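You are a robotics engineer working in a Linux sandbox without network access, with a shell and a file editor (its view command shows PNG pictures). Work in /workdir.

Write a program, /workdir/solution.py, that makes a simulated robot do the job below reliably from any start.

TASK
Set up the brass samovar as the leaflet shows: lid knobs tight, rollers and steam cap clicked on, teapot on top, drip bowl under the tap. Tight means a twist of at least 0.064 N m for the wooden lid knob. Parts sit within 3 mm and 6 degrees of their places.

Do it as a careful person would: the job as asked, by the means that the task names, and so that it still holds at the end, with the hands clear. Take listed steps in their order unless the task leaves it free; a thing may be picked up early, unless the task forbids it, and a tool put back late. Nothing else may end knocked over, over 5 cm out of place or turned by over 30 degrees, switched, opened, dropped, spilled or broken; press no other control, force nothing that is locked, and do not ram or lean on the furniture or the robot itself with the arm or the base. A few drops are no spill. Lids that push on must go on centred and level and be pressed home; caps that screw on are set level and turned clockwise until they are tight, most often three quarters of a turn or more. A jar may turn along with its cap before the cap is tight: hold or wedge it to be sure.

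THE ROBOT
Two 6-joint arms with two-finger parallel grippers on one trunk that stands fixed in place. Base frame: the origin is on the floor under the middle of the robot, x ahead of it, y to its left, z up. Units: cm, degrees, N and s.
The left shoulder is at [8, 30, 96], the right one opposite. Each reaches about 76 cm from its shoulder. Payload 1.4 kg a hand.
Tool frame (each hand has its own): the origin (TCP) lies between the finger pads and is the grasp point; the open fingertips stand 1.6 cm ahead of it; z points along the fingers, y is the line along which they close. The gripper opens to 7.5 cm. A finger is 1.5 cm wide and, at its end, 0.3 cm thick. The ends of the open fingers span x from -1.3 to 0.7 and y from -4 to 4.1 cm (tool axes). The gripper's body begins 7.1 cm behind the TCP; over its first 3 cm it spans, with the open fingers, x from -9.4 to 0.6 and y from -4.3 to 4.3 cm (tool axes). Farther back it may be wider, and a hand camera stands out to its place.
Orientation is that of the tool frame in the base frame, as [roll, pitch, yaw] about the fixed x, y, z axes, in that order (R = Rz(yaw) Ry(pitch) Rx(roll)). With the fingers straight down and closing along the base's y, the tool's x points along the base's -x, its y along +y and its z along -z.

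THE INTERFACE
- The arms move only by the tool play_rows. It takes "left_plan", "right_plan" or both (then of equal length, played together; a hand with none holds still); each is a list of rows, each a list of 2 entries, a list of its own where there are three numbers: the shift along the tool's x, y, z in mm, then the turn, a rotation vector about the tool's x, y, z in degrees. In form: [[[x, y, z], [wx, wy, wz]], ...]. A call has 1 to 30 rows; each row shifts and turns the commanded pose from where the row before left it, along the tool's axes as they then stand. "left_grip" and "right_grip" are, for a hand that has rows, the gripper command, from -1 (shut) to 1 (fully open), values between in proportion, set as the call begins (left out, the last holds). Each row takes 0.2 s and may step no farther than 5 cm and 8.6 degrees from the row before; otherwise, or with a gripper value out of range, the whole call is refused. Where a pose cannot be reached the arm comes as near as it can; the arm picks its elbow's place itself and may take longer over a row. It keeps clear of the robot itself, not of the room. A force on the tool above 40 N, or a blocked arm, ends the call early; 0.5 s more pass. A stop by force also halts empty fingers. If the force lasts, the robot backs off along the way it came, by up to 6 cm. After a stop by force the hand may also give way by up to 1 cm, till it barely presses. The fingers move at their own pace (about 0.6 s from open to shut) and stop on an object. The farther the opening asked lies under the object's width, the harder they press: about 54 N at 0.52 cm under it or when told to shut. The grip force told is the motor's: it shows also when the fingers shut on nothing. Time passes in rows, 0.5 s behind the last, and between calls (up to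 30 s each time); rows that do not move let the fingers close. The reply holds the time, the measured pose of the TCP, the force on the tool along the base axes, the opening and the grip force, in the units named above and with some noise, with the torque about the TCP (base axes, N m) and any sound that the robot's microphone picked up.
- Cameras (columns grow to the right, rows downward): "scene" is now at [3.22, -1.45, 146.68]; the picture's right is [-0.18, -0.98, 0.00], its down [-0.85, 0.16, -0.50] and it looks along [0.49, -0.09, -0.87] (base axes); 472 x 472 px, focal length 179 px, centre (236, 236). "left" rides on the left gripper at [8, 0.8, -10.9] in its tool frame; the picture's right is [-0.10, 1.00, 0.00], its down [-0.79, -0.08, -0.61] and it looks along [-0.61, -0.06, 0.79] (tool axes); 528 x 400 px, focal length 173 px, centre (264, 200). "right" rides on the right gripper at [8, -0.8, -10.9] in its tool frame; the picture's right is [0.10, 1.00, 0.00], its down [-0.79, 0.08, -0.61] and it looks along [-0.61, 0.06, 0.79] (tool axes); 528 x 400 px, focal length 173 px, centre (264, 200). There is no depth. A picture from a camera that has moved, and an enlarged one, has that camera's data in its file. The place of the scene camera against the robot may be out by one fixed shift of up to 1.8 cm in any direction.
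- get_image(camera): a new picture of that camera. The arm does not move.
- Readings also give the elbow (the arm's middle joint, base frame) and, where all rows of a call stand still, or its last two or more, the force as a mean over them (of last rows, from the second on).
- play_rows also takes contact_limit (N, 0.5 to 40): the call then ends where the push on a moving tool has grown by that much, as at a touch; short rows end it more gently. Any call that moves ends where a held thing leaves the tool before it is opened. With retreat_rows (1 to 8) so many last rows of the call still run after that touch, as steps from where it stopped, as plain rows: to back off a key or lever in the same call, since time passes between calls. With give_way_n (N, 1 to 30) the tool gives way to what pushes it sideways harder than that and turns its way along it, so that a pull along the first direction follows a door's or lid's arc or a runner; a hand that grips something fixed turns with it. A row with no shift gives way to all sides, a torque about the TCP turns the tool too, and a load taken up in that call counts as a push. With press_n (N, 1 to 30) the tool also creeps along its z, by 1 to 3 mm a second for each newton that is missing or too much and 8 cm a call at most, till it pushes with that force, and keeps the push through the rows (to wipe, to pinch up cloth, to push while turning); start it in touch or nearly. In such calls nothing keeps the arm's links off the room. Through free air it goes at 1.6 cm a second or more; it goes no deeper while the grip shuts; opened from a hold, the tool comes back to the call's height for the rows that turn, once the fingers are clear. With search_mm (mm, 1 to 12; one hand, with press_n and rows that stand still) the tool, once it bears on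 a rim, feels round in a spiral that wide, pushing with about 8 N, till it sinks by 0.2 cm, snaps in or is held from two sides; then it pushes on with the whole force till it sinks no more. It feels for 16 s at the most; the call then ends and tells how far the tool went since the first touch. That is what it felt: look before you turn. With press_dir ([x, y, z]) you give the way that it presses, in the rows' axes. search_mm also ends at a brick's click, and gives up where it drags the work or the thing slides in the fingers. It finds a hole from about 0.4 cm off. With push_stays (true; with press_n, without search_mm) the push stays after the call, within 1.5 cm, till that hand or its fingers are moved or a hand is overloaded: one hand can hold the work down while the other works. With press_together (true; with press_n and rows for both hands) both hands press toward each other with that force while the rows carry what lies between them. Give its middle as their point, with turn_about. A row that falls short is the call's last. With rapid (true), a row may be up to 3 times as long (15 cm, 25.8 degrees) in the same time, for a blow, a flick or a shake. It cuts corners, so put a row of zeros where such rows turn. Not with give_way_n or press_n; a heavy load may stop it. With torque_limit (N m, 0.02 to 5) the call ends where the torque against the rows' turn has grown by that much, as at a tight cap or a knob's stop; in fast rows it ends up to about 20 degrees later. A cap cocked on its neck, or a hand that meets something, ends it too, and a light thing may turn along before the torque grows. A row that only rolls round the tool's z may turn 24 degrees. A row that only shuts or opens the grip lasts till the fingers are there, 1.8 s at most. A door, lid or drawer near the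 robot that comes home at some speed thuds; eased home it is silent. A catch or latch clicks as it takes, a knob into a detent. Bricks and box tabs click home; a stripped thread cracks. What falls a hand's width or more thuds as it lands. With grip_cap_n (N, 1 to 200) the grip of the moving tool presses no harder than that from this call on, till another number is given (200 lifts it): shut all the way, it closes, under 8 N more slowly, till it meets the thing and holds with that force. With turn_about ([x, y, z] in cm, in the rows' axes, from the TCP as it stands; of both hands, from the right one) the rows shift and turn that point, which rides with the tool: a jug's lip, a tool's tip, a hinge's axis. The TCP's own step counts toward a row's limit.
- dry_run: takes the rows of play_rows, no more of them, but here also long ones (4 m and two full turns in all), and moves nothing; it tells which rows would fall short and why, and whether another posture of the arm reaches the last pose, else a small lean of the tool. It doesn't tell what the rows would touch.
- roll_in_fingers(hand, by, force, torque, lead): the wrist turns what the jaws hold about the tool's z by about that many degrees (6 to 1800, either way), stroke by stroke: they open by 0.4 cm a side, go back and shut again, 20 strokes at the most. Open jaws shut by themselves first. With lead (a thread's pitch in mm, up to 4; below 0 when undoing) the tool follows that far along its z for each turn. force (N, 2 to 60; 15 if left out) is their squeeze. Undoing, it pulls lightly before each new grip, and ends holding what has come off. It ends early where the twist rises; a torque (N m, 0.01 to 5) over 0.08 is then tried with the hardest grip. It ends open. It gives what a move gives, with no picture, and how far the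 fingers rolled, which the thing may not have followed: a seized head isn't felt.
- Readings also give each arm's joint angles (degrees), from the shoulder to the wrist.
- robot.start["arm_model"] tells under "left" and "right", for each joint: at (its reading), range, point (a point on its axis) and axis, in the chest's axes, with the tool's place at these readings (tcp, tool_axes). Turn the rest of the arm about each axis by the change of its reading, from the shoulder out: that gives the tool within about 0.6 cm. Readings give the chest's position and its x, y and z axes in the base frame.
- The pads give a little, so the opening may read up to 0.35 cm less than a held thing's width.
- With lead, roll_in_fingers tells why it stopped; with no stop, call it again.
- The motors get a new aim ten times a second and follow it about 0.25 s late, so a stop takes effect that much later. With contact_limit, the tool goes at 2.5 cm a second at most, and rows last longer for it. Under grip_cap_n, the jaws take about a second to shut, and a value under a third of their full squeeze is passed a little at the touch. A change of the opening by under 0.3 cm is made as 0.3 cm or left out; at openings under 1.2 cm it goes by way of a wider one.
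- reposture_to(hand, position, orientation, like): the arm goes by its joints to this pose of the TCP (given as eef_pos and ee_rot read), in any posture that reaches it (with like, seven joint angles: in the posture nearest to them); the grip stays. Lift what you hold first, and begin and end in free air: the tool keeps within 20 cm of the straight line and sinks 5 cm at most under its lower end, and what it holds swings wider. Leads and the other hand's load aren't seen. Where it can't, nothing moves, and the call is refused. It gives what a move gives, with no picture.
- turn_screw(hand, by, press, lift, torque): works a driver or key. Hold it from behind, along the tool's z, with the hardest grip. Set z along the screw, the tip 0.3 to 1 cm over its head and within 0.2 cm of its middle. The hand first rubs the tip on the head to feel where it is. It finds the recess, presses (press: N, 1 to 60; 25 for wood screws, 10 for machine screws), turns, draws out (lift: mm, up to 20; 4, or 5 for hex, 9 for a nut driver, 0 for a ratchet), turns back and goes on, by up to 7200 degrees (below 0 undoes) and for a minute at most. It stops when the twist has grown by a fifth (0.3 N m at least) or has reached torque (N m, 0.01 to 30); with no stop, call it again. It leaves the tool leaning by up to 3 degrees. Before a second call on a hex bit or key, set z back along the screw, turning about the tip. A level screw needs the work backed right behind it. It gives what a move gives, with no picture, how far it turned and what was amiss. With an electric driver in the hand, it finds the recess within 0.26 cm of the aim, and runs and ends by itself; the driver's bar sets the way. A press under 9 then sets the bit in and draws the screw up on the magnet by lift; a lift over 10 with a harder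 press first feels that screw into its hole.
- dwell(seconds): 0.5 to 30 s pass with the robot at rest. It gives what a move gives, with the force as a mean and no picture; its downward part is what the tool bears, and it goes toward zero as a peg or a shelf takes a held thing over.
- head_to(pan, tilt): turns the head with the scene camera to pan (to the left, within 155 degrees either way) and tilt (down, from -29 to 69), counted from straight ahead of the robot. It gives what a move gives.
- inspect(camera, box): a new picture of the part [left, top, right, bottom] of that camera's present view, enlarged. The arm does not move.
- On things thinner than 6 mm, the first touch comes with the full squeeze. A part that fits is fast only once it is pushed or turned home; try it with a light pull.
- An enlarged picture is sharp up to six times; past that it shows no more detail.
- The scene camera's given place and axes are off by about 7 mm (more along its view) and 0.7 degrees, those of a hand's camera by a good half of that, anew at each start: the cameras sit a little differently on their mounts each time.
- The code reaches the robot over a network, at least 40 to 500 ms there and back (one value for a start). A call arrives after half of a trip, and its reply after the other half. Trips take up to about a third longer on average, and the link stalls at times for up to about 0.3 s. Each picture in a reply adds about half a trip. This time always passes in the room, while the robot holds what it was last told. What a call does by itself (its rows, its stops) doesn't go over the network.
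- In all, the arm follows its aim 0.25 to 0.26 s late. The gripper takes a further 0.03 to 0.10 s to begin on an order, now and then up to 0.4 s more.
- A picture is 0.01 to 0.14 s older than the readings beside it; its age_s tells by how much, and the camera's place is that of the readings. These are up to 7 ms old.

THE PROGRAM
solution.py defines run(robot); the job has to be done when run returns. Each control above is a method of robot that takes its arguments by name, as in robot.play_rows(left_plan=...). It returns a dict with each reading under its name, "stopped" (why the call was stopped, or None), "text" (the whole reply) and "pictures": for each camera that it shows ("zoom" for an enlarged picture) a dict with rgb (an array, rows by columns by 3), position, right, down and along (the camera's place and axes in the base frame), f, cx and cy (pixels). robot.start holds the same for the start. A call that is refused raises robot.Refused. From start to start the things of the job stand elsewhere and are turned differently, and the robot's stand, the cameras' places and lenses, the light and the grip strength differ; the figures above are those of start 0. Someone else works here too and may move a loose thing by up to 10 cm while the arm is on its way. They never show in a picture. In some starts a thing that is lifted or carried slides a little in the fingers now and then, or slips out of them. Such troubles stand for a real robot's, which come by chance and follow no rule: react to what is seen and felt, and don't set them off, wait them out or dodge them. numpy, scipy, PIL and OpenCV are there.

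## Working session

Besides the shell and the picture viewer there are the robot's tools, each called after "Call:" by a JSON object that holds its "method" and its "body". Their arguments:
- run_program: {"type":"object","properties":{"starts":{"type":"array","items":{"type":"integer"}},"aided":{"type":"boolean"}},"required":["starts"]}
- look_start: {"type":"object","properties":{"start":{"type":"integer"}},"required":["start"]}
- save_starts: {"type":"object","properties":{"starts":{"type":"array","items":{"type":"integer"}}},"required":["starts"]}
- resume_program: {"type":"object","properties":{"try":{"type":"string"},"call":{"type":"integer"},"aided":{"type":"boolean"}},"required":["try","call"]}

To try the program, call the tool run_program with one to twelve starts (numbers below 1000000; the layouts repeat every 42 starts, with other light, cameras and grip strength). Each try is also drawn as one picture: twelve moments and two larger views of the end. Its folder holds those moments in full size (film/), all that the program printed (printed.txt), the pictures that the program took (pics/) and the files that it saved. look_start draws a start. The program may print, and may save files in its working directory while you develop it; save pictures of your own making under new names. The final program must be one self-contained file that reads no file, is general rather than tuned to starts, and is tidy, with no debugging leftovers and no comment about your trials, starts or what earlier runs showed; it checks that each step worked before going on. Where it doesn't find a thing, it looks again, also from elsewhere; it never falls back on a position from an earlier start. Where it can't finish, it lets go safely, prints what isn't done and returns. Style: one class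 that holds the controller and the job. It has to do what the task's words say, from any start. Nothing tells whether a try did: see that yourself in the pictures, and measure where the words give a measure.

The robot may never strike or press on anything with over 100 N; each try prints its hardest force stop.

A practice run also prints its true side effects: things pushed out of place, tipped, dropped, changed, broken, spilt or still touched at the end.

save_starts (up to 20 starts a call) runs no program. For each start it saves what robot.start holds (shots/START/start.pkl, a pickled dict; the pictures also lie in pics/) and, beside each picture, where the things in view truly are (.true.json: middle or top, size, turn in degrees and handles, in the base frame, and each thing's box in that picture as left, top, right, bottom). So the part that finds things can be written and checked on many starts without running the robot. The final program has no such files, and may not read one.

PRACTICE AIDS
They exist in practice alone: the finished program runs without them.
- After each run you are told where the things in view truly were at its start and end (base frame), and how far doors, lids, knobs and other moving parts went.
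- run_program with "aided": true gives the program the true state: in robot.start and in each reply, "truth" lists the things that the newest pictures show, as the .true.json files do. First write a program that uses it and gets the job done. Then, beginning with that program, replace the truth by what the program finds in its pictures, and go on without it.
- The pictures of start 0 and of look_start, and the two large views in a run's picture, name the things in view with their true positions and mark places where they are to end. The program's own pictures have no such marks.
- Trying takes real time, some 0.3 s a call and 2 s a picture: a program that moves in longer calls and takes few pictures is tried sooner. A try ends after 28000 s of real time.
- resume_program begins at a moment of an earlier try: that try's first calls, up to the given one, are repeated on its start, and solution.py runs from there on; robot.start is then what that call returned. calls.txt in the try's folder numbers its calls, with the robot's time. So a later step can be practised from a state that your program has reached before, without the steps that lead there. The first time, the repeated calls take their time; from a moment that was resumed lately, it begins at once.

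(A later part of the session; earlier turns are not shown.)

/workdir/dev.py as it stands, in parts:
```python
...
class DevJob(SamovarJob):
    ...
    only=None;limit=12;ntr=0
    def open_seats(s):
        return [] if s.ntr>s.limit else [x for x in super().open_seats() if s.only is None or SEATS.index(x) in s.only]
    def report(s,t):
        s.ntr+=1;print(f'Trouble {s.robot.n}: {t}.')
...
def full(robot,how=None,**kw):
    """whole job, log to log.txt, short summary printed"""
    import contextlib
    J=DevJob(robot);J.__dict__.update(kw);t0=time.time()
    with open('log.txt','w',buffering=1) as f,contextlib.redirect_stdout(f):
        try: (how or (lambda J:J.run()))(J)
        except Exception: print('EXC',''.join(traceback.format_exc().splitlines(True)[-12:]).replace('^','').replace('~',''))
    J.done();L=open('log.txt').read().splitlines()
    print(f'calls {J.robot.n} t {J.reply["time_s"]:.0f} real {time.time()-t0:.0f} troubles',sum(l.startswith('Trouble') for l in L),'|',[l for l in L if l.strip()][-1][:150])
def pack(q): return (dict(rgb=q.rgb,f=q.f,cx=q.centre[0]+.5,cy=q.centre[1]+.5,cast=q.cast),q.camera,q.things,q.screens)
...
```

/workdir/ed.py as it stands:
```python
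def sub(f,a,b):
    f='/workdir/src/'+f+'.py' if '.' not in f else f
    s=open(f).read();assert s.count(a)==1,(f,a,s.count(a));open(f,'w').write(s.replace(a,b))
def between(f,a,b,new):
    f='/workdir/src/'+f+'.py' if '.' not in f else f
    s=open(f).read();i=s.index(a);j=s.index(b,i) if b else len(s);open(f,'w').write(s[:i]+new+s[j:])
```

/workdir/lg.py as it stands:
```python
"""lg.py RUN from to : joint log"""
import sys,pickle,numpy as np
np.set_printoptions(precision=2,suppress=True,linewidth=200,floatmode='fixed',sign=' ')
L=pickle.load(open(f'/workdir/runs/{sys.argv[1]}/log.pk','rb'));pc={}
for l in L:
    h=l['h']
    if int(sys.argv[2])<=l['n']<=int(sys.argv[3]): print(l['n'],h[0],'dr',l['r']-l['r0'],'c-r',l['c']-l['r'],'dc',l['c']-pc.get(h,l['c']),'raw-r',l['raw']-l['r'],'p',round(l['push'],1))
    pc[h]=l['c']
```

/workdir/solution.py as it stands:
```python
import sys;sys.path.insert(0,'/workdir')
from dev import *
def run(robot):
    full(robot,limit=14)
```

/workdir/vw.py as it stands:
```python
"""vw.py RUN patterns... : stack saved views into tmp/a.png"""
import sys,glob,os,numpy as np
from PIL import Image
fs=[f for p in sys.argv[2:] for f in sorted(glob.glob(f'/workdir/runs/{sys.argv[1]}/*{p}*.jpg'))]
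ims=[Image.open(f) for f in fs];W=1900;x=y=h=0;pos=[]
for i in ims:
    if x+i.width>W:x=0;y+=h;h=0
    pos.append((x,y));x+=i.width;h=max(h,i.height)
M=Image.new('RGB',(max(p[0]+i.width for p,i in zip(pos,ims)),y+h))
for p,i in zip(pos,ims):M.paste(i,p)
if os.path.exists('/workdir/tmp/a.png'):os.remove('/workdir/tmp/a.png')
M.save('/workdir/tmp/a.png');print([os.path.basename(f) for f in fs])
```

Call:
{"method": "run_program", "body": {"starts": [3,6,7,11,1,15,16,19], "aided": true}}

```text
start 3: the program ran to its end; ended at 3487 s after 2136 calls; force stops 0; side effects: none; picture: runs/040_start3/film.png
truly, at the start (base frame, cm): brass charcoal samovar middle [38.4, 0.5, 84.3], turned -91.0 degrees; brass ring lid middle [35.0, 23.3, 76.2], turned 20.0 degrees; brass tap key middle [24.0, 46.4, 77.0], turned 18.0 degrees; flue cap middle [38.4, -18.7, 76.2], turned -179.0 degrees; brass crown middle [27.8, -24.0, 78.0], turned -179.0 degrees; little blue teapot middle [29.5, -41.3, 78.2], turned 157.0 degrees; little teapot lid middle [24.2, -16.4, 76.4], turned -173.0 degrees; brass drip bowl middle [37.1, -25.3, 76.5], turned -87.0 degrees; wooden lid knob middle [31.4, 41.7, 76.2], turned -123.0 degrees; wooden handle roller middle [28.7, 34.7, 75.8], turned 90.0 degrees; wooden lid knob middle [36.3, 47.8, 75.2], turned -71.0 degrees; wooden handle roller middle [38.5, 34.7, 75.8], turned 90.0 degrees; small steam cap middle [36.9, -14.0, 75.7], turned -53.0 degrees; dark green enamel board middle [32.8, -25.5, 74.5], turned -179.0 degrees; striped cutting board middle [33.5, 29.5, 75.3], turned 0.0 degrees
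truly, at the end (base frame, cm): brass charcoal samovar middle [38.3, 0.3, 84.3], turned -91.0 degrees; brass ring lid middle [41.8, 0.2, 91.8], turned -92.0 degrees; brass tap key middle [31.9, 0.4, 84.6], turned -94.0 degrees; flue cap middle [41.7, 0.2, 95.2], turned 154.0 degrees; brass crown middle [48.2, 14.0, 77.4], turned 101.0 degrees; little blue teapot middle [29.5, -41.3, 78.2], turned 157.0 degrees; little teapot lid middle [24.2, -16.4, 76.4], turned -173.0 degrees; brass drip bowl middle [37.1, -25.3, 76.5], turned -87.0 degrees; wooden lid knob middle [41.6, -4.4, 92.9], turned 129.0 degrees; wooden handle roller middle [41.5, -9.2, 89.0], turned -91.0 degrees; wooden lid knob middle [42.0, 4.8, 92.9], turned -133.0 degrees; wooden handle roller middle [41.9, 9.6, 89.0], turned 88.0 degrees; striped cutting board middle [33.5, 29.5, 75.3], turned 0.0 degrees
truly, parts that move: noodle machine crank turns from 0 (shut) to 360 (open) degrees: 0 at the start, 0 to 0 on the way, 0 at the end
calls 2136 t 3487 real 4292 troubles 15 | The samovar is set up.

start 6: the program ran to its end; ended at 1930 s after 1080 calls; force stops 1, the hardest at 53 N; side effects: none; picture: runs/040_start6/film.png
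truly, at the start (base frame, cm): brass charcoal samovar middle [48.0, -8.0, 84.3], turned -90.0 degrees; brass ring lid middle [43.7, 12.1, 76.2], turned 18.0 degrees; brass tap key middle [42.8, 30.4, 78.0], turned 24.0 degrees; flue cap middle [49.3, -28.9, 76.2], turned 180.0 degrees; brass crown middle [38.5, -33.9, 78.0], turned 180.0 degrees; little blue teapot middle [36.3, -47.7, 78.5], turned -122.0 degrees; little teapot lid middle [32.2, -17.3, 75.4], turned -155.0 degrees; brass drip bowl middle [49.3, -36.7, 76.5], turned 180.0 degrees; wooden lid knob middle [44.4, 38.8, 75.2], turned -1.0 degrees; wooden handle roller middle [37.8, 23.7, 75.8], turned 88.0 degrees; wooden lid knob middle [55.6, 36.2, 75.2], turned 154.0 degrees; wooden handle roller middle [47.6, 23.4, 75.8], turned 88.0 degrees; small steam cap middle [50.4, -23.5, 75.7], turned -1.0 degrees; striped cutting board middle [42.4, 18.3, 75.3], turned -2.0 degrees; dark green enamel board middle [43.5, -35.5, 74.5], turned 180.0 degrees
truly, at the end (base frame, cm): brass charcoal samovar middle [48.6, -8.3, 84.3], turned -92.0 degrees; brass ring lid middle [52.0, -8.4, 91.8], turned -94.0 degrees; brass tap key middle [42.2, -8.0, 84.6], turned 87.0 degrees; brass crown middle [52.0, -8.4, 94.7], turned -139.0 degrees; little blue teapot middle [52.2, -8.4, 100.5], turned -91.0 degrees; little teapot lid middle [52.3, -8.4, 104.5], turned 132.0 degrees; brass drip bowl middle [39.1, -7.8, 75.5], turned 59.0 degrees; wooden lid knob middle [51.7, -13.0, 92.9], turned 15.0 degrees; wooden handle roller middle [52.4, 0.9, 89.0], turned 87.0 degrees; wooden lid knob middle [52.3, -3.8, 92.9], turned 121.0 degrees; wooden handle roller middle [51.6, -17.9, 89.0], turned -92.0 degrees
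truly, parts that move: noodle machine crank turns from 0 (shut) to 360 (open) degrees: 0 at the start, 0 to 0 on the way, 0 at the end
calls 1080 t 1930 real 2697 troubles 1 | The samovar is set up.

start 7: the program ran to its end; ended at 2447 s after 1425 calls; force stops 0; side effects: none; picture: runs/040_start7/film.png
truly, at the start (base frame, cm): brass charcoal samovar middle [38.3, -13.5, 84.3], turned -86.0 degrees; brass ring lid middle [35.0, 7.5, 76.2], turned 18.0 degrees; brass tap key middle [41.9, 30.6, 74.7], turned 173.0 degrees; flue cap middle [40.0, -30.2, 76.2], turned -81.0 degrees; brass crown middle [30.3, -41.3, 78.0], turned 114.0 degrees; little blue teapot middle [36.2, -58.9, 77.5], turned -57.0 degrees; little teapot lid middle [20.6, -18.5, 75.4], turned -169.0 degrees; brass drip bowl middle [39.2, -41.7, 76.5], turned -177.0 degrees; wooden lid knob middle [42.1, 34.7, 75.2], turned -73.0 degrees; wooden handle roller middle [29.0, 19.1, 75.8], turned 88.0 degrees; wooden lid knob middle [33.2, 32.3, 75.2], turned -53.0 degrees; wooden handle roller middle [38.8, 18.8, 75.8], turned 88.0 degrees; small steam cap middle [33.0, -32.6, 75.7], turned 91.0 degrees; dark green enamel board middle [33.4, -40.8, 74.5], turned -177.0 degrees; striped cutting board middle [33.7, 13.7, 75.3], turned -2.0 degrees; samovar leaflet middle [62.1, 23.4, 87.3], turned -76.0 degrees
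truly, at the end (base frame, cm): brass charcoal samovar middle [38.7, -13.4, 84.3], turned -89.0 degrees; brass ring lid middle [42.0, -13.4, 91.8], turned -89.0 degrees; brass tap key middle [32.3, -13.6, 84.6], turned 90.0 degrees; flue cap middle [42.1, -13.4, 95.2], turned -10.0 degrees; brass crown middle [42.1, -13.4, 94.7], turned 61.0 degrees; little blue teapot middle [42.1, -13.4, 100.5], turned -88.0 degrees; little teapot lid middle [42.1, -13.5, 104.5], turned -79.0 degrees; brass drip bowl middle [29.3, -13.6, 75.5], turned -101.0 degrees; wooden lid knob middle [42.0, -8.8, 92.9], turned -68.0 degrees; wooden handle roller middle [42.3, -22.8, 89.0], turned 92.0 degrees; wooden lid knob middle [42.1, -18.0, 92.9], turned -97.0 degrees; wooden handle roller middle [41.9, -4.0, 89.0], turned 91.0 degrees; small steam cap middle [37.4, -13.5, 92.5], turned -172.0 degrees; dark green enamel board middle [33.4, -40.8, 74.5], turned -177.0 degrees
truly, parts that move: noodle machine crank turns from 0 (shut) to 360 (open) degrees: 0 at the start, 0 to 0 on the way, 0 at the end
calls 1425 t 2446 real 3382 troubles 9 | The samovar is set up.

start 11: the program ran to its end; ended at 2724 s after 1823 calls; force stops 0; side effects: none; picture: runs/040_start11/film.png
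truly, at the start (base frame, cm): brass charcoal samovar middle [59.3, -2.9, 84.3], turned -87.0 degrees; brass ring lid middle [55.0, 18.3, 76.2], turned 20.0 degrees; brass tap key middle [41.5, 39.9, 74.7], turned 96.0 degrees; flue cap middle [59.3, -23.9, 76.2], turned 180.0 degrees; brass crown middle [47.9, -33.3, 78.0], turned 70.0 degrees; little blue teapot middle [53.6, -48.0, 77.9], turned 3.0 degrees; little teapot lid middle [42.7, -6.2, 75.4], turned 48.0 degrees; brass drip bowl middle [59.3, -31.7, 76.5], turned 180.0 degrees; wooden lid knob middle [39.2, 42.4, 75.2], turned -141.0 degrees; wooden handle roller middle [48.7, 29.7, 75.8], turned 90.0 degrees; wooden lid knob middle [65.1, 34.3, 75.1], turned -90.0 degrees; wooden handle roller middle [58.5, 29.7, 75.8], turned 90.0 degrees; striped cutting board middle [53.5, 24.5, 75.3], turned 0.0 degrees; dark green enamel board middle [53.5, -30.5, 74.5], turned 180.0 degrees
truly, at the end (base frame, cm): brass charcoal samovar middle [59.2, -2.9, 84.3], turned -85.0 degrees; brass ring lid middle [69.6, 11.4, 76.7], turned 101.0 degrees; brass tap key middle [52.9, -3.4, 84.6], turned -84.0 degrees; flue cap middle [59.3, -23.9, 76.2], turned 180.0 degrees; brass crown middle [47.9, -33.3, 78.0], turned 70.0 degrees; little blue teapot middle [53.6, -48.0, 77.9], turned 3.0 degrees; little teapot lid middle [42.7, -6.2, 75.4], turned 48.0 degrees; brass drip bowl middle [59.3, -31.7, 76.5], turned 180.0 degrees; wooden handle roller middle [61.8, 6.8, 89.0], turned 95.0 degrees; wooden handle roller middle [63.4, -12.0, 89.0], turned 94.0 degrees
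truly, parts that move: noodle machine crank turns from 0 (shut) to 360 (open) degrees: 0 at the start, 0 to 0 on the way, 0 at the end
calls 1823 t 2724 real 3708 troubles 15 | The samovar is set up.

start 1: the program ran to its end; ended at 2893 s after 1631 calls; force stops 0; side effects: none; picture: runs/040_start1/film.png
truly, at the start (base frame, cm): brass charcoal samovar middle [51.8, -13.5, 84.3], turned -85.0 degrees; brass ring lid middle [49.2, 8.1, 76.2], turned 19.0 degrees; brass tap key middle [41.3, 30.1, 77.0], turned 11.0 degrees; flue cap middle [56.0, -30.3, 76.2], turned -52.0 degrees; brass crown middle [43.5, -38.9, 78.0], turned 180.0 degrees; little blue teapot middle [49.2, -53.7, 78.5], turned -7.0 degrees; little teapot lid middle [35.7, -15.2, 75.4], turned -11.0 degrees; brass drip bowl middle [57.1, -43.6, 76.5], turned -16.0 degrees; wooden lid knob middle [51.3, 31.6, 75.2], turned 145.0 degrees; wooden handle roller middle [43.0, 19.6, 75.8], turned 89.0 degrees; wooden lid knob middle [46.8, 26.8, 76.2], turned -56.0 degrees; wooden handle roller middle [52.8, 19.5, 75.8], turned 89.0 degrees; small steam cap middle [50.3, -28.7, 75.7], turned 180.0 degrees; striped cutting board middle [47.8, 14.3, 75.3], turned -1.0 degrees; dark green enamel board middle [48.5, -40.5, 74.5], turned 180.0 degrees
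truly, at the end (base frame, cm): brass charcoal samovar middle [52.1, -12.9, 84.3], turned -89.0 degrees; brass ring lid middle [55.4, -12.9, 91.8], turned -124.0 degrees; brass tap key middle [45.7, -13.0, 84.6], turned 87.0 degrees; flue cap middle [56.0, -30.3, 76.2], turned -52.0 degrees; brass crown middle [43.5, -38.9, 78.0], turned 180.0 degrees; little blue teapot middle [49.2, -53.7, 78.5], turned -7.0 degrees; little teapot lid middle [35.7, -15.2, 75.4], turned -11.0 degrees; brass drip bowl middle [57.1, -43.6, 76.5], turned -16.0 degrees; wooden lid knob middle [52.8, -16.7, 92.9], turned 31.0 degrees; wooden handle roller middle [55.7, -22.2, 89.0], turned 91.0 degrees; wooden lid knob middle [58.0, -9.1, 92.9], turned -64.0 degrees; wooden handle roller middle [55.3, -3.4, 89.0], turned 91.0 degrees; small steam cap middle [50.3, -28.7, 75.7], turned 180.0 degrees
truly, parts that move: noodle machine crank turns from 0 (shut) to 360 (open) degrees: 0 at the start, 0 to 0 on the way, 0 at the end
calls 1631 t 2893 real 3669 troubles 15 | The samovar is set up.

start 15: the program ran to its end; ended at 2452 s after 1318 calls; force stops 0; side effects: none; picture: runs/040_start15/film.png
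truly, at the start (base frame, cm): brass charcoal samovar middle [58.4, -3.5, 84.3], turned -91.0 degrees; brass ring lid middle [55.1, 17.3, 76.2], turned 25.0 degrees; brass tap key middle [47.4, 45.4, 77.0], turned 100.0 degrees; flue cap middle [59.2, -24.3, 76.2], turned 177.0 degrees; brass crown middle [50.1, -26.5, 78.0], turned 99.0 degrees; little blue teapot middle [43.5, -43.1, 78.5], turned -130.0 degrees; little teapot lid middle [40.6, -13.4, 75.4], turned 54.0 degrees; brass drip bowl middle [62.3, -33.8, 76.5], turned -25.0 degrees; wooden lid knob middle [38.7, 34.1, 75.2], turned 76.0 degrees; wooden handle roller middle [47.9, 28.1, 75.8], turned 95.0 degrees; wooden lid knob middle [63.8, 41.7, 75.2], turned -80.0 degrees; wooden handle roller middle [57.7, 28.9, 75.8], turned 95.0 degrees; small steam cap middle [53.8, -18.1, 75.7], turned 111.0 degrees; striped cutting board middle [53.1, 23.4, 75.3], turned 5.0 degrees; dark green enamel board middle [53.0, -30.5, 74.5], turned 177.0 degrees
truly, at the end (base frame, cm): brass charcoal samovar middle [58.1, -3.3, 84.3], turned -93.0 degrees; brass ring lid middle [61.4, -3.5, 91.8], turned -95.0 degrees; brass tap key middle [51.7, -2.9, 84.6], turned 89.0 degrees; brass crown middle [61.4, -3.5, 94.7], turned 71.0 degrees; little blue teapot middle [61.4, -3.4, 100.5], turned -93.0 degrees; little teapot lid middle [61.4, -3.3, 104.5], turned 125.0 degrees; brass drip bowl middle [48.6, -2.8, 75.5], turned -2.0 degrees; wooden lid knob middle [61.8, 1.0, 92.9], turned 38.0 degrees; wooden handle roller middle [60.9, -12.9, 89.0], turned 87.0 degrees; wooden lid knob middle [61.0, -8.1, 92.9], turned -140.0 degrees; wooden handle roller middle [62.0, 5.9, 89.0], turned 86.0 degrees; small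 steam cap middle [56.8, -3.2, 92.5], turned 150.0 degrees
truly, parts that move: noodle machine crank turns from 0 (shut) to 360 (open) degrees: 0 at the start, 0 to 0 on the way, 0 at the end
calls 1318 t 2452 real 3427 troubles 2 | The samovar is set up.

start 16: the program ran to its end; ended at 1786 s after 1024 calls; force stops 0; side effects: none; picture: runs/040_start16/film.png
truly, at the start (base frame, cm): brass charcoal samovar middle [38.7, -7.9, 84.3], turned -89.0 degrees; brass ring lid middle [35.0, 13.3, 76.2], turned 20.0 degrees; brass tap key middle [47.1, 28.3, 77.0], turned -88.0 degrees; flue cap middle [38.3, -29.1, 76.2], turned 177.0 degrees; brass crown middle [29.5, -35.2, 78.0], turned -92.0 degrees; little blue teapot middle [36.8, -52.7, 78.0], turned -107.0 degrees; little teapot lid middle [47.5, -33.0, 75.4], turned -173.0 degrees; brass drip bowl middle [37.9, -36.9, 76.5], turned 177.0 degrees; wooden lid knob middle [20.0, 8.3, 75.2], turned -71.0 degrees; wooden handle roller middle [28.7, 24.7, 75.8], turned 90.0 degrees; wooden lid knob middle [33.4, 30.7, 76.2], turned -91.0 degrees; wooden handle roller middle [38.5, 24.7, 75.8], turned 90.0 degrees; small steam cap middle [36.2, -24.1, 75.7], turned 72.0 degrees; dark green enamel board middle [32.1, -35.4, 74.5], turned 177.0 degrees; striped cutting board middle [33.5, 19.5, 75.3], turned 0.0 degrees; samovar leaflet middle [64.5, 26.9, 87.3], turned -89.0 degrees
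truly, at the end (base frame, cm): brass charcoal samovar middle [39.2, -7.7, 84.3], turned -91.0 degrees; brass ring lid middle [42.6, -7.7, 91.8], turned -91.0 degrees; brass tap key middle [32.7, -7.7, 84.6], turned -91.0 degrees; brass crown middle [42.5, -7.6, 94.7], turned -152.0 degrees; little blue teapot middle [42.5, -7.5, 100.5], turned -90.0 degrees; little teapot lid middle [42.5, -7.4, 104.5], turned 140.0 degrees; brass drip bowl middle [29.7, -7.4, 75.5], turned 60.0 degrees; wooden lid knob middle [42.5, -12.3, 92.9], turned -156.0 degrees; wooden handle roller middle [42.4, -17.2, 89.0], turned -90.0 degrees; wooden lid knob middle [42.6, -3.1, 92.9], turned -124.0 degrees; wooden handle roller middle [42.7, 1.6, 89.0], turned 88.0 degrees; small steam cap middle [38.0, -7.6, 92.5], turned 98.0 degrees; dark green enamel board middle [32.1, -35.4, 74.5], turned 177.0 degrees
truly, parts that move: noodle machine crank turns from 0 (shut) to 360 (open) degrees: 0 at the start, 0 to 0 on the way, 0 at the end
calls 1024 t 1786 real 2556 troubles 0 | The samovar is set up.

start 19: the program ran to its end; ended at 2295 s after 1271 calls; force stops 0; side effects: none; picture: runs/040_start19/film.png
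truly, at the start (base frame, cm): brass charcoal samovar middle [53.5, 1.1, 84.3], turned -91.0 degrees; brass ring lid middle [50.0, 23.3, 76.2], turned 20.0 degrees; brass tap key middle [35.3, 39.4, 77.0], turned -68.0 degrees; flue cap middle [54.3, -18.9, 76.2], turned 180.0 degrees; brass crown middle [43.5, -23.9, 78.0], turned 180.0 degrees; little blue teapot middle [46.4, -39.3, 78.5], turned -154.0 degrees; little teapot lid middle [37.1, -7.5, 75.4], turned -169.0 degrees; brass drip bowl middle [54.3, -26.7, 76.5], turned 180.0 degrees; wooden lid knob middle [60.5, 40.6, 75.0], turned -95.0 degrees; wooden handle roller middle [43.7, 34.7, 75.8], turned 90.0 degrees; wooden lid knob middle [48.4, 41.8, 76.2], turned 41.0 degrees; wooden handle roller middle [53.5, 34.7, 75.8], turned 90.0 degrees; small steam cap middle [50.3, -13.7, 75.7], turned 180.0 degrees; striped cutting board middle [48.5, 29.5, 75.3], turned 0.0 degrees; dark green enamel board middle [48.5, -25.5, 74.5], turned 180.0 degrees
truly, at the end (base frame, cm): brass charcoal samovar middle [53.4, 0.5, 84.3], turned -88.0 degrees; brass ring lid middle [56.7, 0.6, 91.8], turned -88.0 degrees; brass tap key middle [47.0, 0.3, 84.6], turned -89.0 degrees; brass crown middle [56.7, 0.6, 94.7], turned -151.0 degrees; little blue teapot middle [56.8, 0.7, 100.5], turned -88.0 degrees; little teapot lid middle [56.9, 0.7, 104.5], turned -141.0 degrees; brass drip bowl middle [44.0, 0.2, 75.5], turned 61.0 degrees; wooden lid knob middle [56.8, -4.0, 92.9], turned -91.0 degrees; wooden handle roller middle [56.4, 10.0, 89.0], turned 92.0 degrees; wooden lid knob middle [56.6, 5.2, 92.9], turned 12.0 degrees; wooden handle roller middle [57.1, -8.8, 89.0], turned -88.0 degrees; small steam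 cap middle [52.1, 0.4, 92.5], turned 163.0 degrees
truly, parts that move: noodle machine crank turns from 0 (shut) to 360 (open) degrees: 0 at the start, 0 to 0 on the way, 0 at the end
calls 1271 t 2295 real 3469 troubles 0 | The samovar is set up.
```

```bash
cd /workdir; python3 - <<'E'
from ed import *
sub('dev.py',"    def open_seats(s):\n        return [] if","    def open_seats(s):\n        s.ntr>s.limit and s.__dict__.setdefault('said',0)==0 and (print('LIMIT'),setattr(s,'said',1))\n        return [] if")
sub('dev.py',"'|',[l for l in L if l.strip()][-1][:150])","'|','STOPPED AT DEV LIMIT' if J.ntr>J.limit else [l for l in L if l.strip()][-1][:150])")
E
for s in 3 11 1; do echo == $s; grep -E "^Trouble|^CK" runs/040_start$s/log.txt | cut -c1-110 | sed 's/ cpu.*//; s/the commanded.*//' | awk '{printf "%s | ", $0} END {print ""}'; done; for s in 6 7 15; do echo == $s; grep -E "^Trouble" runs/040_start$s/log.txt | cut -c1-140; done
```

```text
== 3
Trouble 44: the handle roller is not where it seemed. | CK 112 left roller t=204 | CK 196 right roller t=399 | CK 245 tap key t=500 | CK 307 ring lid t=620 | CK 476 left knob t=995 | CK 505 ring lid t=1048 | CK 674 right knob t=1424 | CK 706 ring lid t=1489 | CK 767 steam cap t=1617 | CK 772 tap key t=1622 | CK 777 ring lid t=1627 | CK 820 flue cap t=1714 | Trouble 844: the right arm was stopped: stopped in row 6 (right hand): the held thing left the tool; the comma | Trouble 855: the crown is not where it seemed. | Trouble 962: no crown is in sight. | Trouble 1069: no crown is in sight. | Trouble 1176: no crown is in sight. | Trouble 1283: no crown is in sight. | Trouble 1390: no crown is in sight. | Trouble 1496: no crown is in sight. | Trouble 1602: no crown is in sight. | Trouble 1708: no crown is in sight. | Trouble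 1814: no crown is in sight. | Trouble 1920: no crown is in sight. | Trouble 2026: no crown is in sight. | Trouble 2132: no crown is in sight. | 
== 11
CK 77 left roller t=133 | Trouble 84: the handle roller is not where it seemed. | CK 173 right roller t=293 | CK 248 tap key t=431 | CK 337 ring lid t=602 | Trouble 506: the left arm was stopped: stopped in row 3 (left hand): the held thing left the tool; the command | CK 540 left knob t=1004 | CK 561 ring lid t=1045 | CK 588 left knob t=1091 | CK 609 ring lid t=1131 | Trouble 708: the right arm did not get there. | Trouble 719: the lid knob lies badly in the fingers. | Trouble 863: the right knob has slid in the fingers. | Trouble 1055: the right knob does not sit right. | Trouble 1063: no hand finds a place to look from. | Trouble 1073: the lid knob is not where it seemed. | Trouble 1181: no lid knob is in sight. | Trouble 1287: no lid knob is in sight. | Trouble 1394: no lid knob is in sight. | Trouble 1500: no lid knob is in sight. | Trouble 1606: no lid knob is in sight. | Trouble 1713: no lid knob is in sight. | Trouble 1819: no lid knob is in sight. | 
== 1
CK 83 left roller t=164 | CK 142 right roller t=292 | CK 202 tap key t=414 | CK 273 ring lid t=566 | CK 422 left knob t=915 | CK 443 ring lid t=962 | Trouble 449: the lid knob is not where it seemed. | CK 635 right knob t=1395 | CK 663 ring lid t=1450 | Trouble 685: the fingers lost the right knob. | Trouble 704: the right knob does not sit right. | Trouble 716: the lid knob is not where it seemed. | Trouble 825: no lid knob is in sight. | Trouble 933: no lid knob is in sight. | Trouble 1041: no lid knob is in sight. | Trouble 1149: no lid knob is in sight. | Trouble 1257: no lid knob is in sight. | Trouble 1364: no lid knob is in sight. | Trouble 1471: no lid knob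 is in sight. | Trouble 1494: the lid knob is not where it seemed. | Trouble 1601: no lid knob is in sight. | Trouble 1623: no grip reaches the lid knob. | Trouble 1629: no hand finds a place to look from. | 
== 6
Trouble 431: the left arm was stopped: stopped in row 13 (left hand): the force on the tool passed its limit at 53 N (the readings are from 
== 7
Trouble 158: the left arm was stopped: stopped in row 15 (left hand): the held thing left the tool; the commanded pose is now the measured o
Trouble 272: the fingers missed the tap key.
Trouble 285: the tap key is not where it seemed.
Trouble 316: the fingers missed the tap key.
Trouble 338: the fingers missed the tap key.
Trouble 375: the right arm did not get there.
Trouble 385: the right arm did not get there.
Trouble 392: the right arm did not get there.
Trouble 635: the left arm was stopped: stopped in row 14 (left hand): the held thing left the tool; the commanded pose is now the measured o
== 15
Trouble 1099: the right arm did not get there.
Trouble 1209: the drip bowl does not sit right.
```

```bash
cd /workdir; awk '/^CK 820/,/^Trouble 962/' runs/040_start3/log.txt | cut -c1-190; ls runs/040_start3/v08[2-9]* runs/040_start3/v09[0-6]*; python3 vw.py 040_start3 v084 v085
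```

```text
CK 820 flue cap t=1714 cpu=168
  826 pick crown right tilt 30 grip 0.37 1.1 at [ 27. -24.  78.] t 0
  835 hold 0.84 w0.12 [0.46 0.01 0.05] [ 3.7  0.7 -5.6]
  839 hold 0.77 w0.12 [0.44 0.03 0.15] [  4.2 -12.4  -1.9]
  842 hold 0.78 w0.12 [0.47 0.06 0.16] [ 5.9 -0.7 -1.4]
  843 HEARD thud [np.float64(0.0), np.float64(0.0)]
Trouble 844: the right arm was stopped: stopped in row 6 (right hand): the held thing left the tool; the commanded pose is now the measured one.
  855 examine failed at [40.3  0.1 94.2]
Trouble 855: the crown is not where it seemed.
  874 loose: teapot(29,-41,t14) bowl(36,-25,t1) lid(23,-16,t1)
Trouble 962: no crown is in sight.
runs/040_start3/v0826_examine.jpg
runs/040_start3/v0829_sight.jpg
runs/040_start3/v0831_sight.jpg
runs/040_start3/v0835_hold.jpg
runs/040_start3/v0839_hold.jpg
runs/040_start3/v0842_hold.jpg
runs/040_start3/v0845_trouble.jpg
runs/040_start3/v0856_trouble.jpg
runs/040_start3/v0963_trouble.jpg
['v0842_hold.jpg', 'v0845_trouble.jpg', 'v0856_trouble.jpg']
```

View /workdir/tmp/a.png

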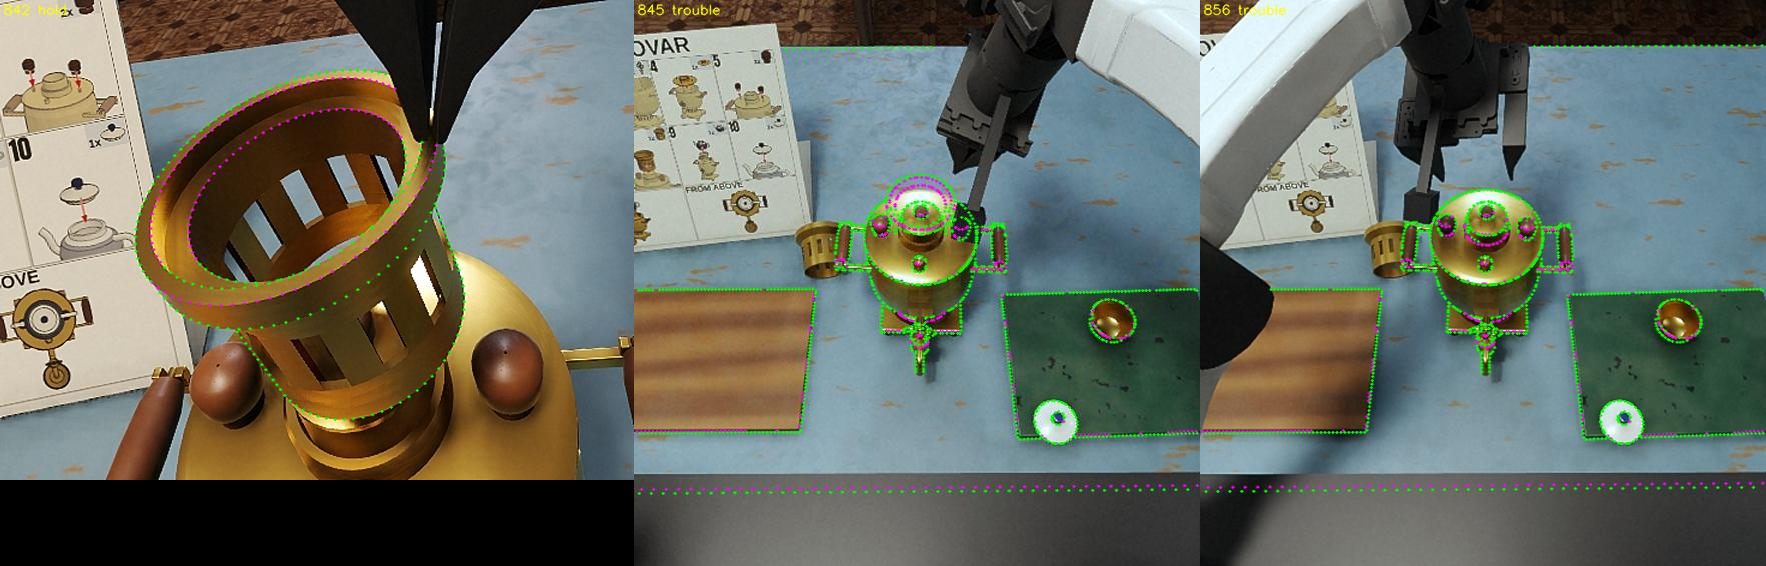

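```bash
cd /workdir; awk '/^CK 443/,/^Trouble 825/' runs/040_start1/log.txt | cut -c1-170; echo; ls runs/040_start1 | grep -E "v0(6[3-9]|7[0-2])" | tr '\n' ' '
```

```text
CK 443 ring lid t=962 cpu=100
  449 examine failed at [52.6 33.9 75.2]
Trouble 449: the lid knob is not where it seemed.
  468 loose: teapot(48,-53,t1) crown(43,-38,t0) bowl(56,-42,t2) lid(35,-14,t0) cap(55,-29,t1) cap(50,-28,t1) knob(59,33,t180)
  472 pick lid knob left tilt 46 grip 2.15 1.1 at [59. 33. 75.] t 179
  492 put down planned [39.   8.3 76.1] t 86
  496 pick lid knob left tilt 5 grip 2.15 1.1 at [39.  8. 76.] t 95
  515 present right knob left tilt 89 in hand [-0.14  0.01  0.16]
  539 watch [0.57, 0.55] [-0.26 -0.09  0.65] d 0.3 tilt 2.6 3 err [ 0.1 -0.  -0.1]
  552 bed True [ 0.09 -0.    0.19] tilt 0.4
  559 sits lid knob True [0.68, 0.44, 0.0] [ 0.02 -0.06  0.25] tilt 2.5 turn 0.0 true [ 0.   -4.71 19.1 ] y-12 t0 err [ 0.1 -0.   0. ]
  598 samovar moved [ 0.27 -0.01 -2.55] err [-0.79  0.94 -0.44]
  600 lid turn -8.9 true [-0.1  -0.07 17.8 ] y-96 t0 err [0. 0. 0.]
  615 lid turn -16.1 true [-0.1  -0.02 17.8 ] y-104 t0 err [ 0. -0.  0.]
  630 lid turn -22.3 true [ 0.   -0.02 17.8 ] y-110 t0 err [-0.1 -0.   0. ]
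  634 sits lid knob True [0.62, 0.43] [-0.12  0.05  0.16] tilt 0.2 turn 0.0 true [-1.75 -4.26 19.  ] y-165 t0 err [-0.2  0.   0.1]
  634 tighten turned 900 fast False
CK 635 right knob t=1395 cpu=132
  638 sits ring lid True [0.65, 0.58] [-0.04 -0.04 -0.07] tilt 0.1 turn -22.3 true [ 0.   -0.02 17.8 ] y-110 t0 err [-0. -0. -0.]
  647 turned home ring lid from -22.3
  648 samovar moved [ 0.2   0.04 -1.48] err [-0.74  0.96 -0.29]
  650 sits ring lid True [0.52, 0.57] [-0.07 -0.   -0.05] tilt 0.6 turn -3.4 true [-0.1  -0.06 17.8 ] y-94 t0 err [ 0.  0. -0.]
  659 turned home ring lid from -3.4
  662 sits ring lid True [0.57, 0.6] [-0.02  0.09 -0.04] tilt 0.3 turn -1.2 true [-0.1   0.14 17.8 ] y-91 t0 err [ 0.1 -0.1 -0. ]
CK 663 ring lid t=1450 cpu=137
  685 tighten turned 1050 fast False
Trouble 685: the fingers lost the right knob.
  699 sits lid knob False [0.12, 0.12] [-0.05 -0.12 -0.16] tilt 0.4 turn 0.0 true [-2.77 -3.81 18.9 ] y31 t0 err [ 2.3 -0.9 -0.2]
  704 sits lid knob False [0.11, 0.03] [-0.13 -0.42 -0.2 ] tilt 1.6 turn 0.0 true [-2.77 -3.81 18.9 ] y31 t0 err [ 2.2 -1.2 -0.2]
Trouble 704: the right knob does not sit right.
  716 examine failed at [ 54.  -17.1  91.8]
Trouble 716: the lid knob is not where it seemed.
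  736 loose: teapot(48,-53,t1) crown(43,-38,t0) bowl(56,-42,t2) lid(35,-14,t0) cap(55,-29,t1) cap(50,-28,t1)
Trouble 825: no lid knob is in sight.

v0634_sits.jpg v0638_sits.jpg v0650_sits.jpg v0662_sits.jpg v0686_trouble.jpg v0699_sits.jpg v0704_sits.jpg v0705_trouble.jpg v0717_trouble.jpg 
```

```bash
cd /workdir; awk '/^CK 337/,/^Trouble 1181/' runs/040_start11/log.txt | cut -c1-150
```

```text
CK 337 ring lid t=602 cpu=109
  344 pick lid knob left tilt 44 grip 2.15 1.1 at [38. 44. 75.] t 1
  354 hold 0.69 w1.96 [-0.09  0.    0.12] [-0.4  6.4  0.4]
  363 watch [0.69, 0.67] [ 0.51 -0.06  2.29] d 0.45 tilt 6.9 8 err [-0.  -0.   0.1]
  363 present left knob left tilt 52 in hand [-0.17  0.    0.24]
  384 bed True [-0.02 -0.02  0.25] tilt 1.0
  391 sits lid knob True [0.6, 0.7, 0.66] [-0.05 -0.01  0.28] tilt 0.1 turn 0.0 true [-0.16  4.54 19.1 ] y177 t0 err [-0.   0.1  0.1]
  417 lid turn 6.7 true [ 0.01  0.02 17.8 ] y-80 t0 err [0. 0. 0.]
  432 lid turn 9.2 true [-0.09  0.03 17.8 ] y-78 t0 err [0.1 0.1 0. ]
  447 lid turn 14.1 true [-0.1  -0.07 17.8 ] y-74 t0 err [0.1 0.1 0. ]
  460 samovar moved [-0.12  0.07  1.25] err [-0.63  1.77  1.03]
  462 lid turn 10.0 true [-0.09 -0.03 17.8 ] y-77 t0 err [0.1 0.1 0. ]
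  473 lid turn 12.0 true [-0.09 -0.03 17.8 ] y-75 t0 err [0.1 0.1 0. ]
  482 stroke 75 turned 1125 drag 0.63
  485 lid turn 5.8 true [-0.09  0.07 17.8 ] y-81 t0 err [0.  0.1 0. ]
  494 stroke 75 turned 1200 drag 0.34
  506 tighten turned 1200 fast False
Trouble 506: the left arm was stopped: stopped in row 3 (left hand): the held thing left the tool; the commanded pose is now the measured one.
  517 lid turn -13.9 true [-0.   -0.14 17.8 ] y-101 t0 err [0. 0. 0.]
  532 stroke 60 turned 1260 drag 0.34
  535 lid turn -26.1 true [-0.09 -0.03 17.8 ] y-112 t0 err [0. 0. 0.]
  539 sits lid knob True [0.63, 0.61] [ 0.01 -0.05  0.02] tilt 1.3 turn 0.0 true [ 2.    4.13 18.9 ] y156 t0 err [-0. -0.  0.]
  539 tighten turned 1260 fast False
CK 540 left knob t=1004 cpu=139
  543 sits ring lid True [0.55, 0.63] [-0.08  0.   -0.01] tilt 0.6 turn -26.3 true [-0.09 -0.03 17.8 ] y-112 t0 err [0. 0. 0.]
  557 turned home ring lid from -26.3
  560 sits ring lid True [0.56, 0.58] [ 0.07  0.06 -0.  ] tilt 0.4 turn -1.3 true [ 0.11  0.06 17.8 ] y-87 t0 err [-0. -0.  0.]
CK 561 ring lid t=1045 cpu=141
  580 stroke 75 turned 1335 drag 0.81
  583 lid turn -18.8 true [-0.09  0.07 17.8 ] y-105 t0 err [0. 0. 0.]
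  587 sits lid knob True [0.61, 0.67] [ 0.   -0.04  0.01] tilt 0.5 turn 0.0 true [ 1.42  4.47 18.9 ] y157 t0 err [ 0.  -0.1  0. ]
  587 tighten turned 1335 fast True
CK 588 left knob t=1091 cpu=144
  591 sits ring lid True [0.56, 0.62] [-0.09  0.07  0.02] tilt 0.4 turn -19.5 true [-0.09  0.07 17.8 ] y-105 t0 err [0. 0. 0.]
  605 turned home ring lid from -19.5
  608 sits ring lid True [0.57, 0.57] [-0.06  0.12 -0.01] tilt 0.3 turn -2.8 true [ 0.02  0.16 17.8 ] y-89 t0 err [-0.1 -0.   0. ]
CK 609 ring lid t=1131 cpu=146
  616 pick lid knob left tilt 32 grip 2.15 1.1 at [64. 36. 75.] t 80
  637 put down planned [41.8  5.3 75.1] t 88
  641 pick lid knob right tilt 12 grip 2.15 1.1 at [42.  5. 75.] t 93
  664 present right knob right tilt 99 in hand [-0.13  0.02  0.21]
  667 watch [0.61, 0.49] [-0.14  0.45  1.31] d 0.42 tilt 3.1 2 err [-0.1 -0.   0. ]
  689 watch [0.67, 0.29] [-0.26 -0.22  2.19] d 0.32 tilt 2.4 1 err [-0.   0.1  0.1]
  699 enter 1.0 False [ 0.26 -0.01  3.39] tilt 10.6
  704 watch [0.37, 0.22] [0.04 0.31 3.98] d 0.36 tilt 8.3 3 err [-0.   0.1  0.1]
Trouble 708: the right arm did not get there.
  719 hold 0.29 w1.94 [-0.02  0.02  0.12] [-0.7 16.8 -3.8]
Trouble 719: the lid knob lies badly in the fingers.
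  724 HEARD thud [np.float64(0.0), np.float64(0.0)]
  727 hold 0.62 w1.94 [-0.15  0.    0.32] [ -0.7 -17.2  -2.9]
  735 put down easy [ 45.9 -20.1  75.9] t 88
  742 pick lid knob right tilt 6 grip 2.15 1.1 at [ 46. -20.  76.] t 89
  761 present right knob right tilt 81 in hand [-0.08  0.02  0.2 ]
  765 watch [0.64, 0.66] [0.34 0.04 1.52] d 0.31 tilt 1.1 1 err [ 0.  -0.   0.1]
  785 watch [0.72, 0.66] [-0.52 -0.26 -1.28] d 0.26 tilt 1.1 2 err [-0.   0.1  0.1]
  785 bed False [-0.52 -0.26 -1.28] tilt 1.1
  808 bed False [-0.6  -0.04 -1.28] tilt 2.3
  820 watch [0.62, 0.59] [ 0.06 -0.21  0.48] d 0.29 tilt 3.2 6 t3 err [0.1 0.1 0. ]
  836 watch [0.57, 0.78] [-0.56  0.09 -1.03] d 0.29 tilt 10.1 8 t2 err [0.  0.2 0.1]
  836 bed False [-0.56  0.09 -1.03] tilt 10.1
  839 watch [0.6, 0.57] [ 0.34 -0.18  1.55] d 0.33 tilt 6.8 8 err [-0.1  0.2  0.1]
  847 watch [0.61, 0.62] [0.29 0.2  1.21] d 0.31 tilt 2.9 8 t3 err [0.1 0.1 0.1]
  863 watch [0.72, 0.68] [-1.22 -0.02 -0.94] d 0.78 tilt 26.0 3 err [-0.   0.2  0.1]
  863 bed False [-1.22 -0.02 -0.94] tilt 26.0
Trouble 863: the right knob has slid in the fingers.
  876 hold 0.70 w2.02 [-0.09  0.    0.22] [  3.1  -0.8 -23.2]
  884 watch [0.64, 0.6] [-0.39 -0.02  2.23] d 0.31 tilt 1.9 1 err [-0.   0.1  0.1]
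  884 present right knob right tilt 81 in hand [-0.07  0.02  0.2 ]
  908 watch [0.46, 0.74] [-0.94 -0.34 -1.36] d 0.36 tilt 7.3 2 t5 err [ 0. -0. -0.]
  908 bed False [-0.94 -0.34 -1.36] tilt 7.3
  912 watch [0.64, 0.6] [-0.43  0.49  1.44] d 0.51 tilt 5.2 7 err [-0.   0.   0.1]
  919 watch [0.66, 0.6] [-0.25 -0.04  1.41] d 0.28 tilt 1.3 5 t3 err [0.  0.1 0. ]
  930 bed False [-0.61  0.04 -1.34] tilt 6.3
  933 watch [0.63, 0.55] [-0.38 -0.17  1.27] d 0.32 tilt 4.4 5 t5 err [0.1 0.1 0.1]
  960 bed False [-0.46  0.09 -1.31] tilt 0.3
  963 watch [0.59, 0.61] [-0.47  0.08  1.48] d 0.35 tilt 3.2 4 t5 err [0.1 0.1 0. ]
  969 watch [0.65, 0.65] [-0.42  0.16  1.36] d 0.43 tilt 0.8 2 t3 err [0.1 0.1 0. ]
  981 watch [0.5, 0.74] [-0.45  0.3  -1.07] d 0.38 tilt 6.1 8 t4 err [0.2 0.2 0.1]
  981 bed False [-0.45  0.3  -1.07] tilt 6.1
  984 watch [0.65, 0.59] [-0.02 -0.38  1.27] d 0.44 tilt 5.0 2 t3 err [0.1 0.1 0.1]
  990 watch [0.58, 0.62] [-0.26  0.26  1.56] d 0.37 tilt 1.2 2 t3 err [0.1 0.1 0. ]
  1003 watch [0.41, 0.78] [-0.31  0.43 -0.98] d 0.4 tilt 5.6 1 t5 err [0.2 0.2 0.1]
  1003 bed False [-0.31  0.43 -0.98] tilt 5.6
  1006 watch [0.66, 0.57] [-0.2  -0.14  1.56] d 0.34 tilt 6.1 3 t5 err [0.  0.2 0. ]
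  1022 watch [0.47, 0.83] [-0.49  0.31 -0.69] d 0.28 tilt 4.0 2 t7 err [0.2 0.1 0.1]
  1022 bed False [-0.49  0.31 -0.69] tilt 4.0
  1025 watch [0.59, 0.65] [-0.38 -0.1   1.55] d 0.28 tilt 4.1 1 t5 err [0.1 0.1 0. ]
  1040 bed True [-0.09  0.12  0.18] tilt 2.2
  1043 HEARD thud [np.float64(0.0), np.float64(0.0)]
  1047 sits lid knob False [0.15, 0.36, 0.08] [ 1.05 -0.27  0.22] tilt 8.6 turn 0.0 true [ 1.05 -4.2   8.4 ] y70 t120 err [ 1.4 -1.4 10.1]
  1055 sits lid knob False [0.06, 0.04] [ 1.29 -0.15  0.47] tilt 9.0 turn 0.0 true [ 1.05 -4.2   8.4 ] y70 t120 err [ 1.7 -1.3 10.3]
Trouble 1055: the right knob does not sit right.
  1063 examine failed at [65.  -6.1 92.7]
Trouble 1063: no hand finds a place to look from.
  1073 examine failed at [65.6 -6.1 93. ]
Trouble 1073: the lid knob is not where it seemed.
  1091 loose: teapot(54,-47,t9) crown(48,-32,t0) bowl(59,-30,t0) lid(42,-5,t0) cap(59,-22,t1) cap(55,-17,t0)
Trouble 1181: no lid knob is in sight.
```

```bash
cd /workdir; python3 vw.py 040_start11 v0765_w v0785_w v0884_w v0908_w v1040_w v1047_s; python3 -c "
from PIL import Image
i=Image.open('/workdir/tmp/a.png');i.resize((i.width*2//3,i.height*2//3)).save('/workdir/tmp/a.png')"; python3 lg.py 040_start11 760 790 | cut -c1-135
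```

```text
['v0765_watch.jpg', 'v0785_watch.jpg', 'v0884_watch.jpg', 'v0908_watch.jpg', 'v1040_watch.jpg', 'v1047_sits.jpg']
762 r dr [-0.19  0.59  1.79 -2.11 -0.74  0.60] c-r [ 0.23  0.70  0.05 -0.37 -0.67  0.07] dc [-0.32  0.39  1.53 -1.66 -0.93  0.76] raw-r
763 r dr [ 0.23 -0.10 -0.81  0.71 -0.18 -0.38] c-r [ 0.23 -1.37 -0.31  0.04 -0.54 -0.19] dc [ 0.24 -2.18 -1.16  1.12 -0.05 -0.64] raw-r
766 r dr [-0.03  0.03  0.02  1.90 -0.43 -3.21] c-r [ 0.07 -0.18 -0.09  0.71 -0.83 -0.52] dc [-0.19  1.22  0.25  2.57 -0.72 -3.54] raw-r
767 r dr [-0.05 -0.01 -0.00 -0.01 -0.35 -0.01] c-r [ 0.09 -0.14 -0.06 -0.11 -0.68  0.08] dc [-0.03  0.03  0.02 -0.83 -0.19  0.59] raw-r
768 r dr [-0.01 -0.02 -0.02  0.01 -0.51  0.01] c-r [ 0.06 -0.13 -0.04 -0.12 -0.56  0.06] dc [-0.05 -0.01 -0.00 -0.01 -0.39 -0.01] raw-r
769 r dr [ 0.01  0.04 -0.06 -0.08 -0.00 -0.18] c-r [ 0.04 -0.19 -0.00 -0.80  0.01  0.26] dc [-0.01 -0.02 -0.02 -0.75  0.56  0.01] raw-r
772 r dr [-0.02 -0.04  0.08 -0.31  0.41 -0.02] c-r [ 0.07 -0.11 -0.14  0.19  0.55  0.09] dc [ 0.01  0.04 -0.06  0.68  0.95 -0.18] raw-r
773 r dr [ 0.01  0.01  0.02  0.62 -0.03  0.02] c-r [ 0.04 -0.16 -0.09 -0.42  0.04  0.90] dc [-0.02 -0.04  0.08  0.00 -0.55  0.83] raw-r
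774 r dr [ 0.01  0.02 -0.02 -0.84  0.00  0.76] c-r [ 0.03 -0.17 -0.04 -0.59  0.00  0.24] dc [ 0.01  0.01  0.02 -1.01 -0.03  0.10] raw-r
775 r dr [-0.03  0.01  0.02 -0.07  0.02  0.04] c-r [ 0.07 -0.16 -0.08  0.50  0.58  0.03] dc [ 0.01  0.02 -0.02  1.02  0.60 -0.17] raw-r
778 r dr [ 0.04 -0.01 -0.00  0.70  0.37 -0.11] c-r [ 0.01 -0.14 -0.06  0.02  0.27  0.18] dc [-0.03  0.01  0.02  0.22  0.06  0.04] raw-r
779 r dr [ 0.02  0.02 -0.01 -0.01 -0.08  0.08] c-r [ 0.02 -0.17 -0.06  0.53  0.09 -0.01] dc [ 0.04 -0.01 -0.00  0.50 -0.27 -0.11] raw-r
780 r dr [-0.02 -0.02  0.00  0.50  0.41 -0.11] c-r [ 0.06 -0.13 -0.07  0.40  0.26  0.18] dc [ 0.02  0.02 -0.01  0.36  0.58  0.08] raw-r
781 r dr [-0.01  1.03  0.06 -0.91 -0.05  0.21] c-r [ 0.05  0.87 -0.12  0.49  0.05 -0.13] dc [-0.02  2.03  0.00 -0.82 -0.25 -0.11] raw-r
782 r dr [ 0.34 -1.73  6.83 -6.99  3.61  3.71] c-r [ 0.30 -0.89  0.51 -0.21  0.93  0.75] dc [ 0.59 -3.49  7.47 -7.69  4.48  4.59] raw-r
783 r dr [-0.01  0.09 -0.00 -0.18 -0.10 -0.00] c-r [ 0.05 -0.04  0.07  0.14  0.27  0.07] dc [-0.26  0.94 -0.45  0.17 -0.76 -0.68] raw-r
786 r dr [-0.01 -0.56 -5.38  6.01 -0.60 -1.50] c-r [ 0.06 -1.31 -0.87  0.63 -0.97 -0.26] dc [-0.01 -1.83 -6.31  6.50 -1.84 -1.83] raw-r
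789 r dr [-0.02  0.09 -0.11  0.79 -0.69 -1.31] c-r [ 0.06 -0.24  0.01 -0.04 -0.79 -0.46] dc [-0.01  1.15  0.76  0.11 -0.52 -1.51] raw-r
790 r dr [-0.03 -0.04 -0.14  0.07 -0.45 -0.02] c-r [ 0.08 -0.11  0.03 -0.40 -0.58  0.10] dc [-0.02  0.09 -0.11 -0.29 -0.24  0.54] raw-r
```

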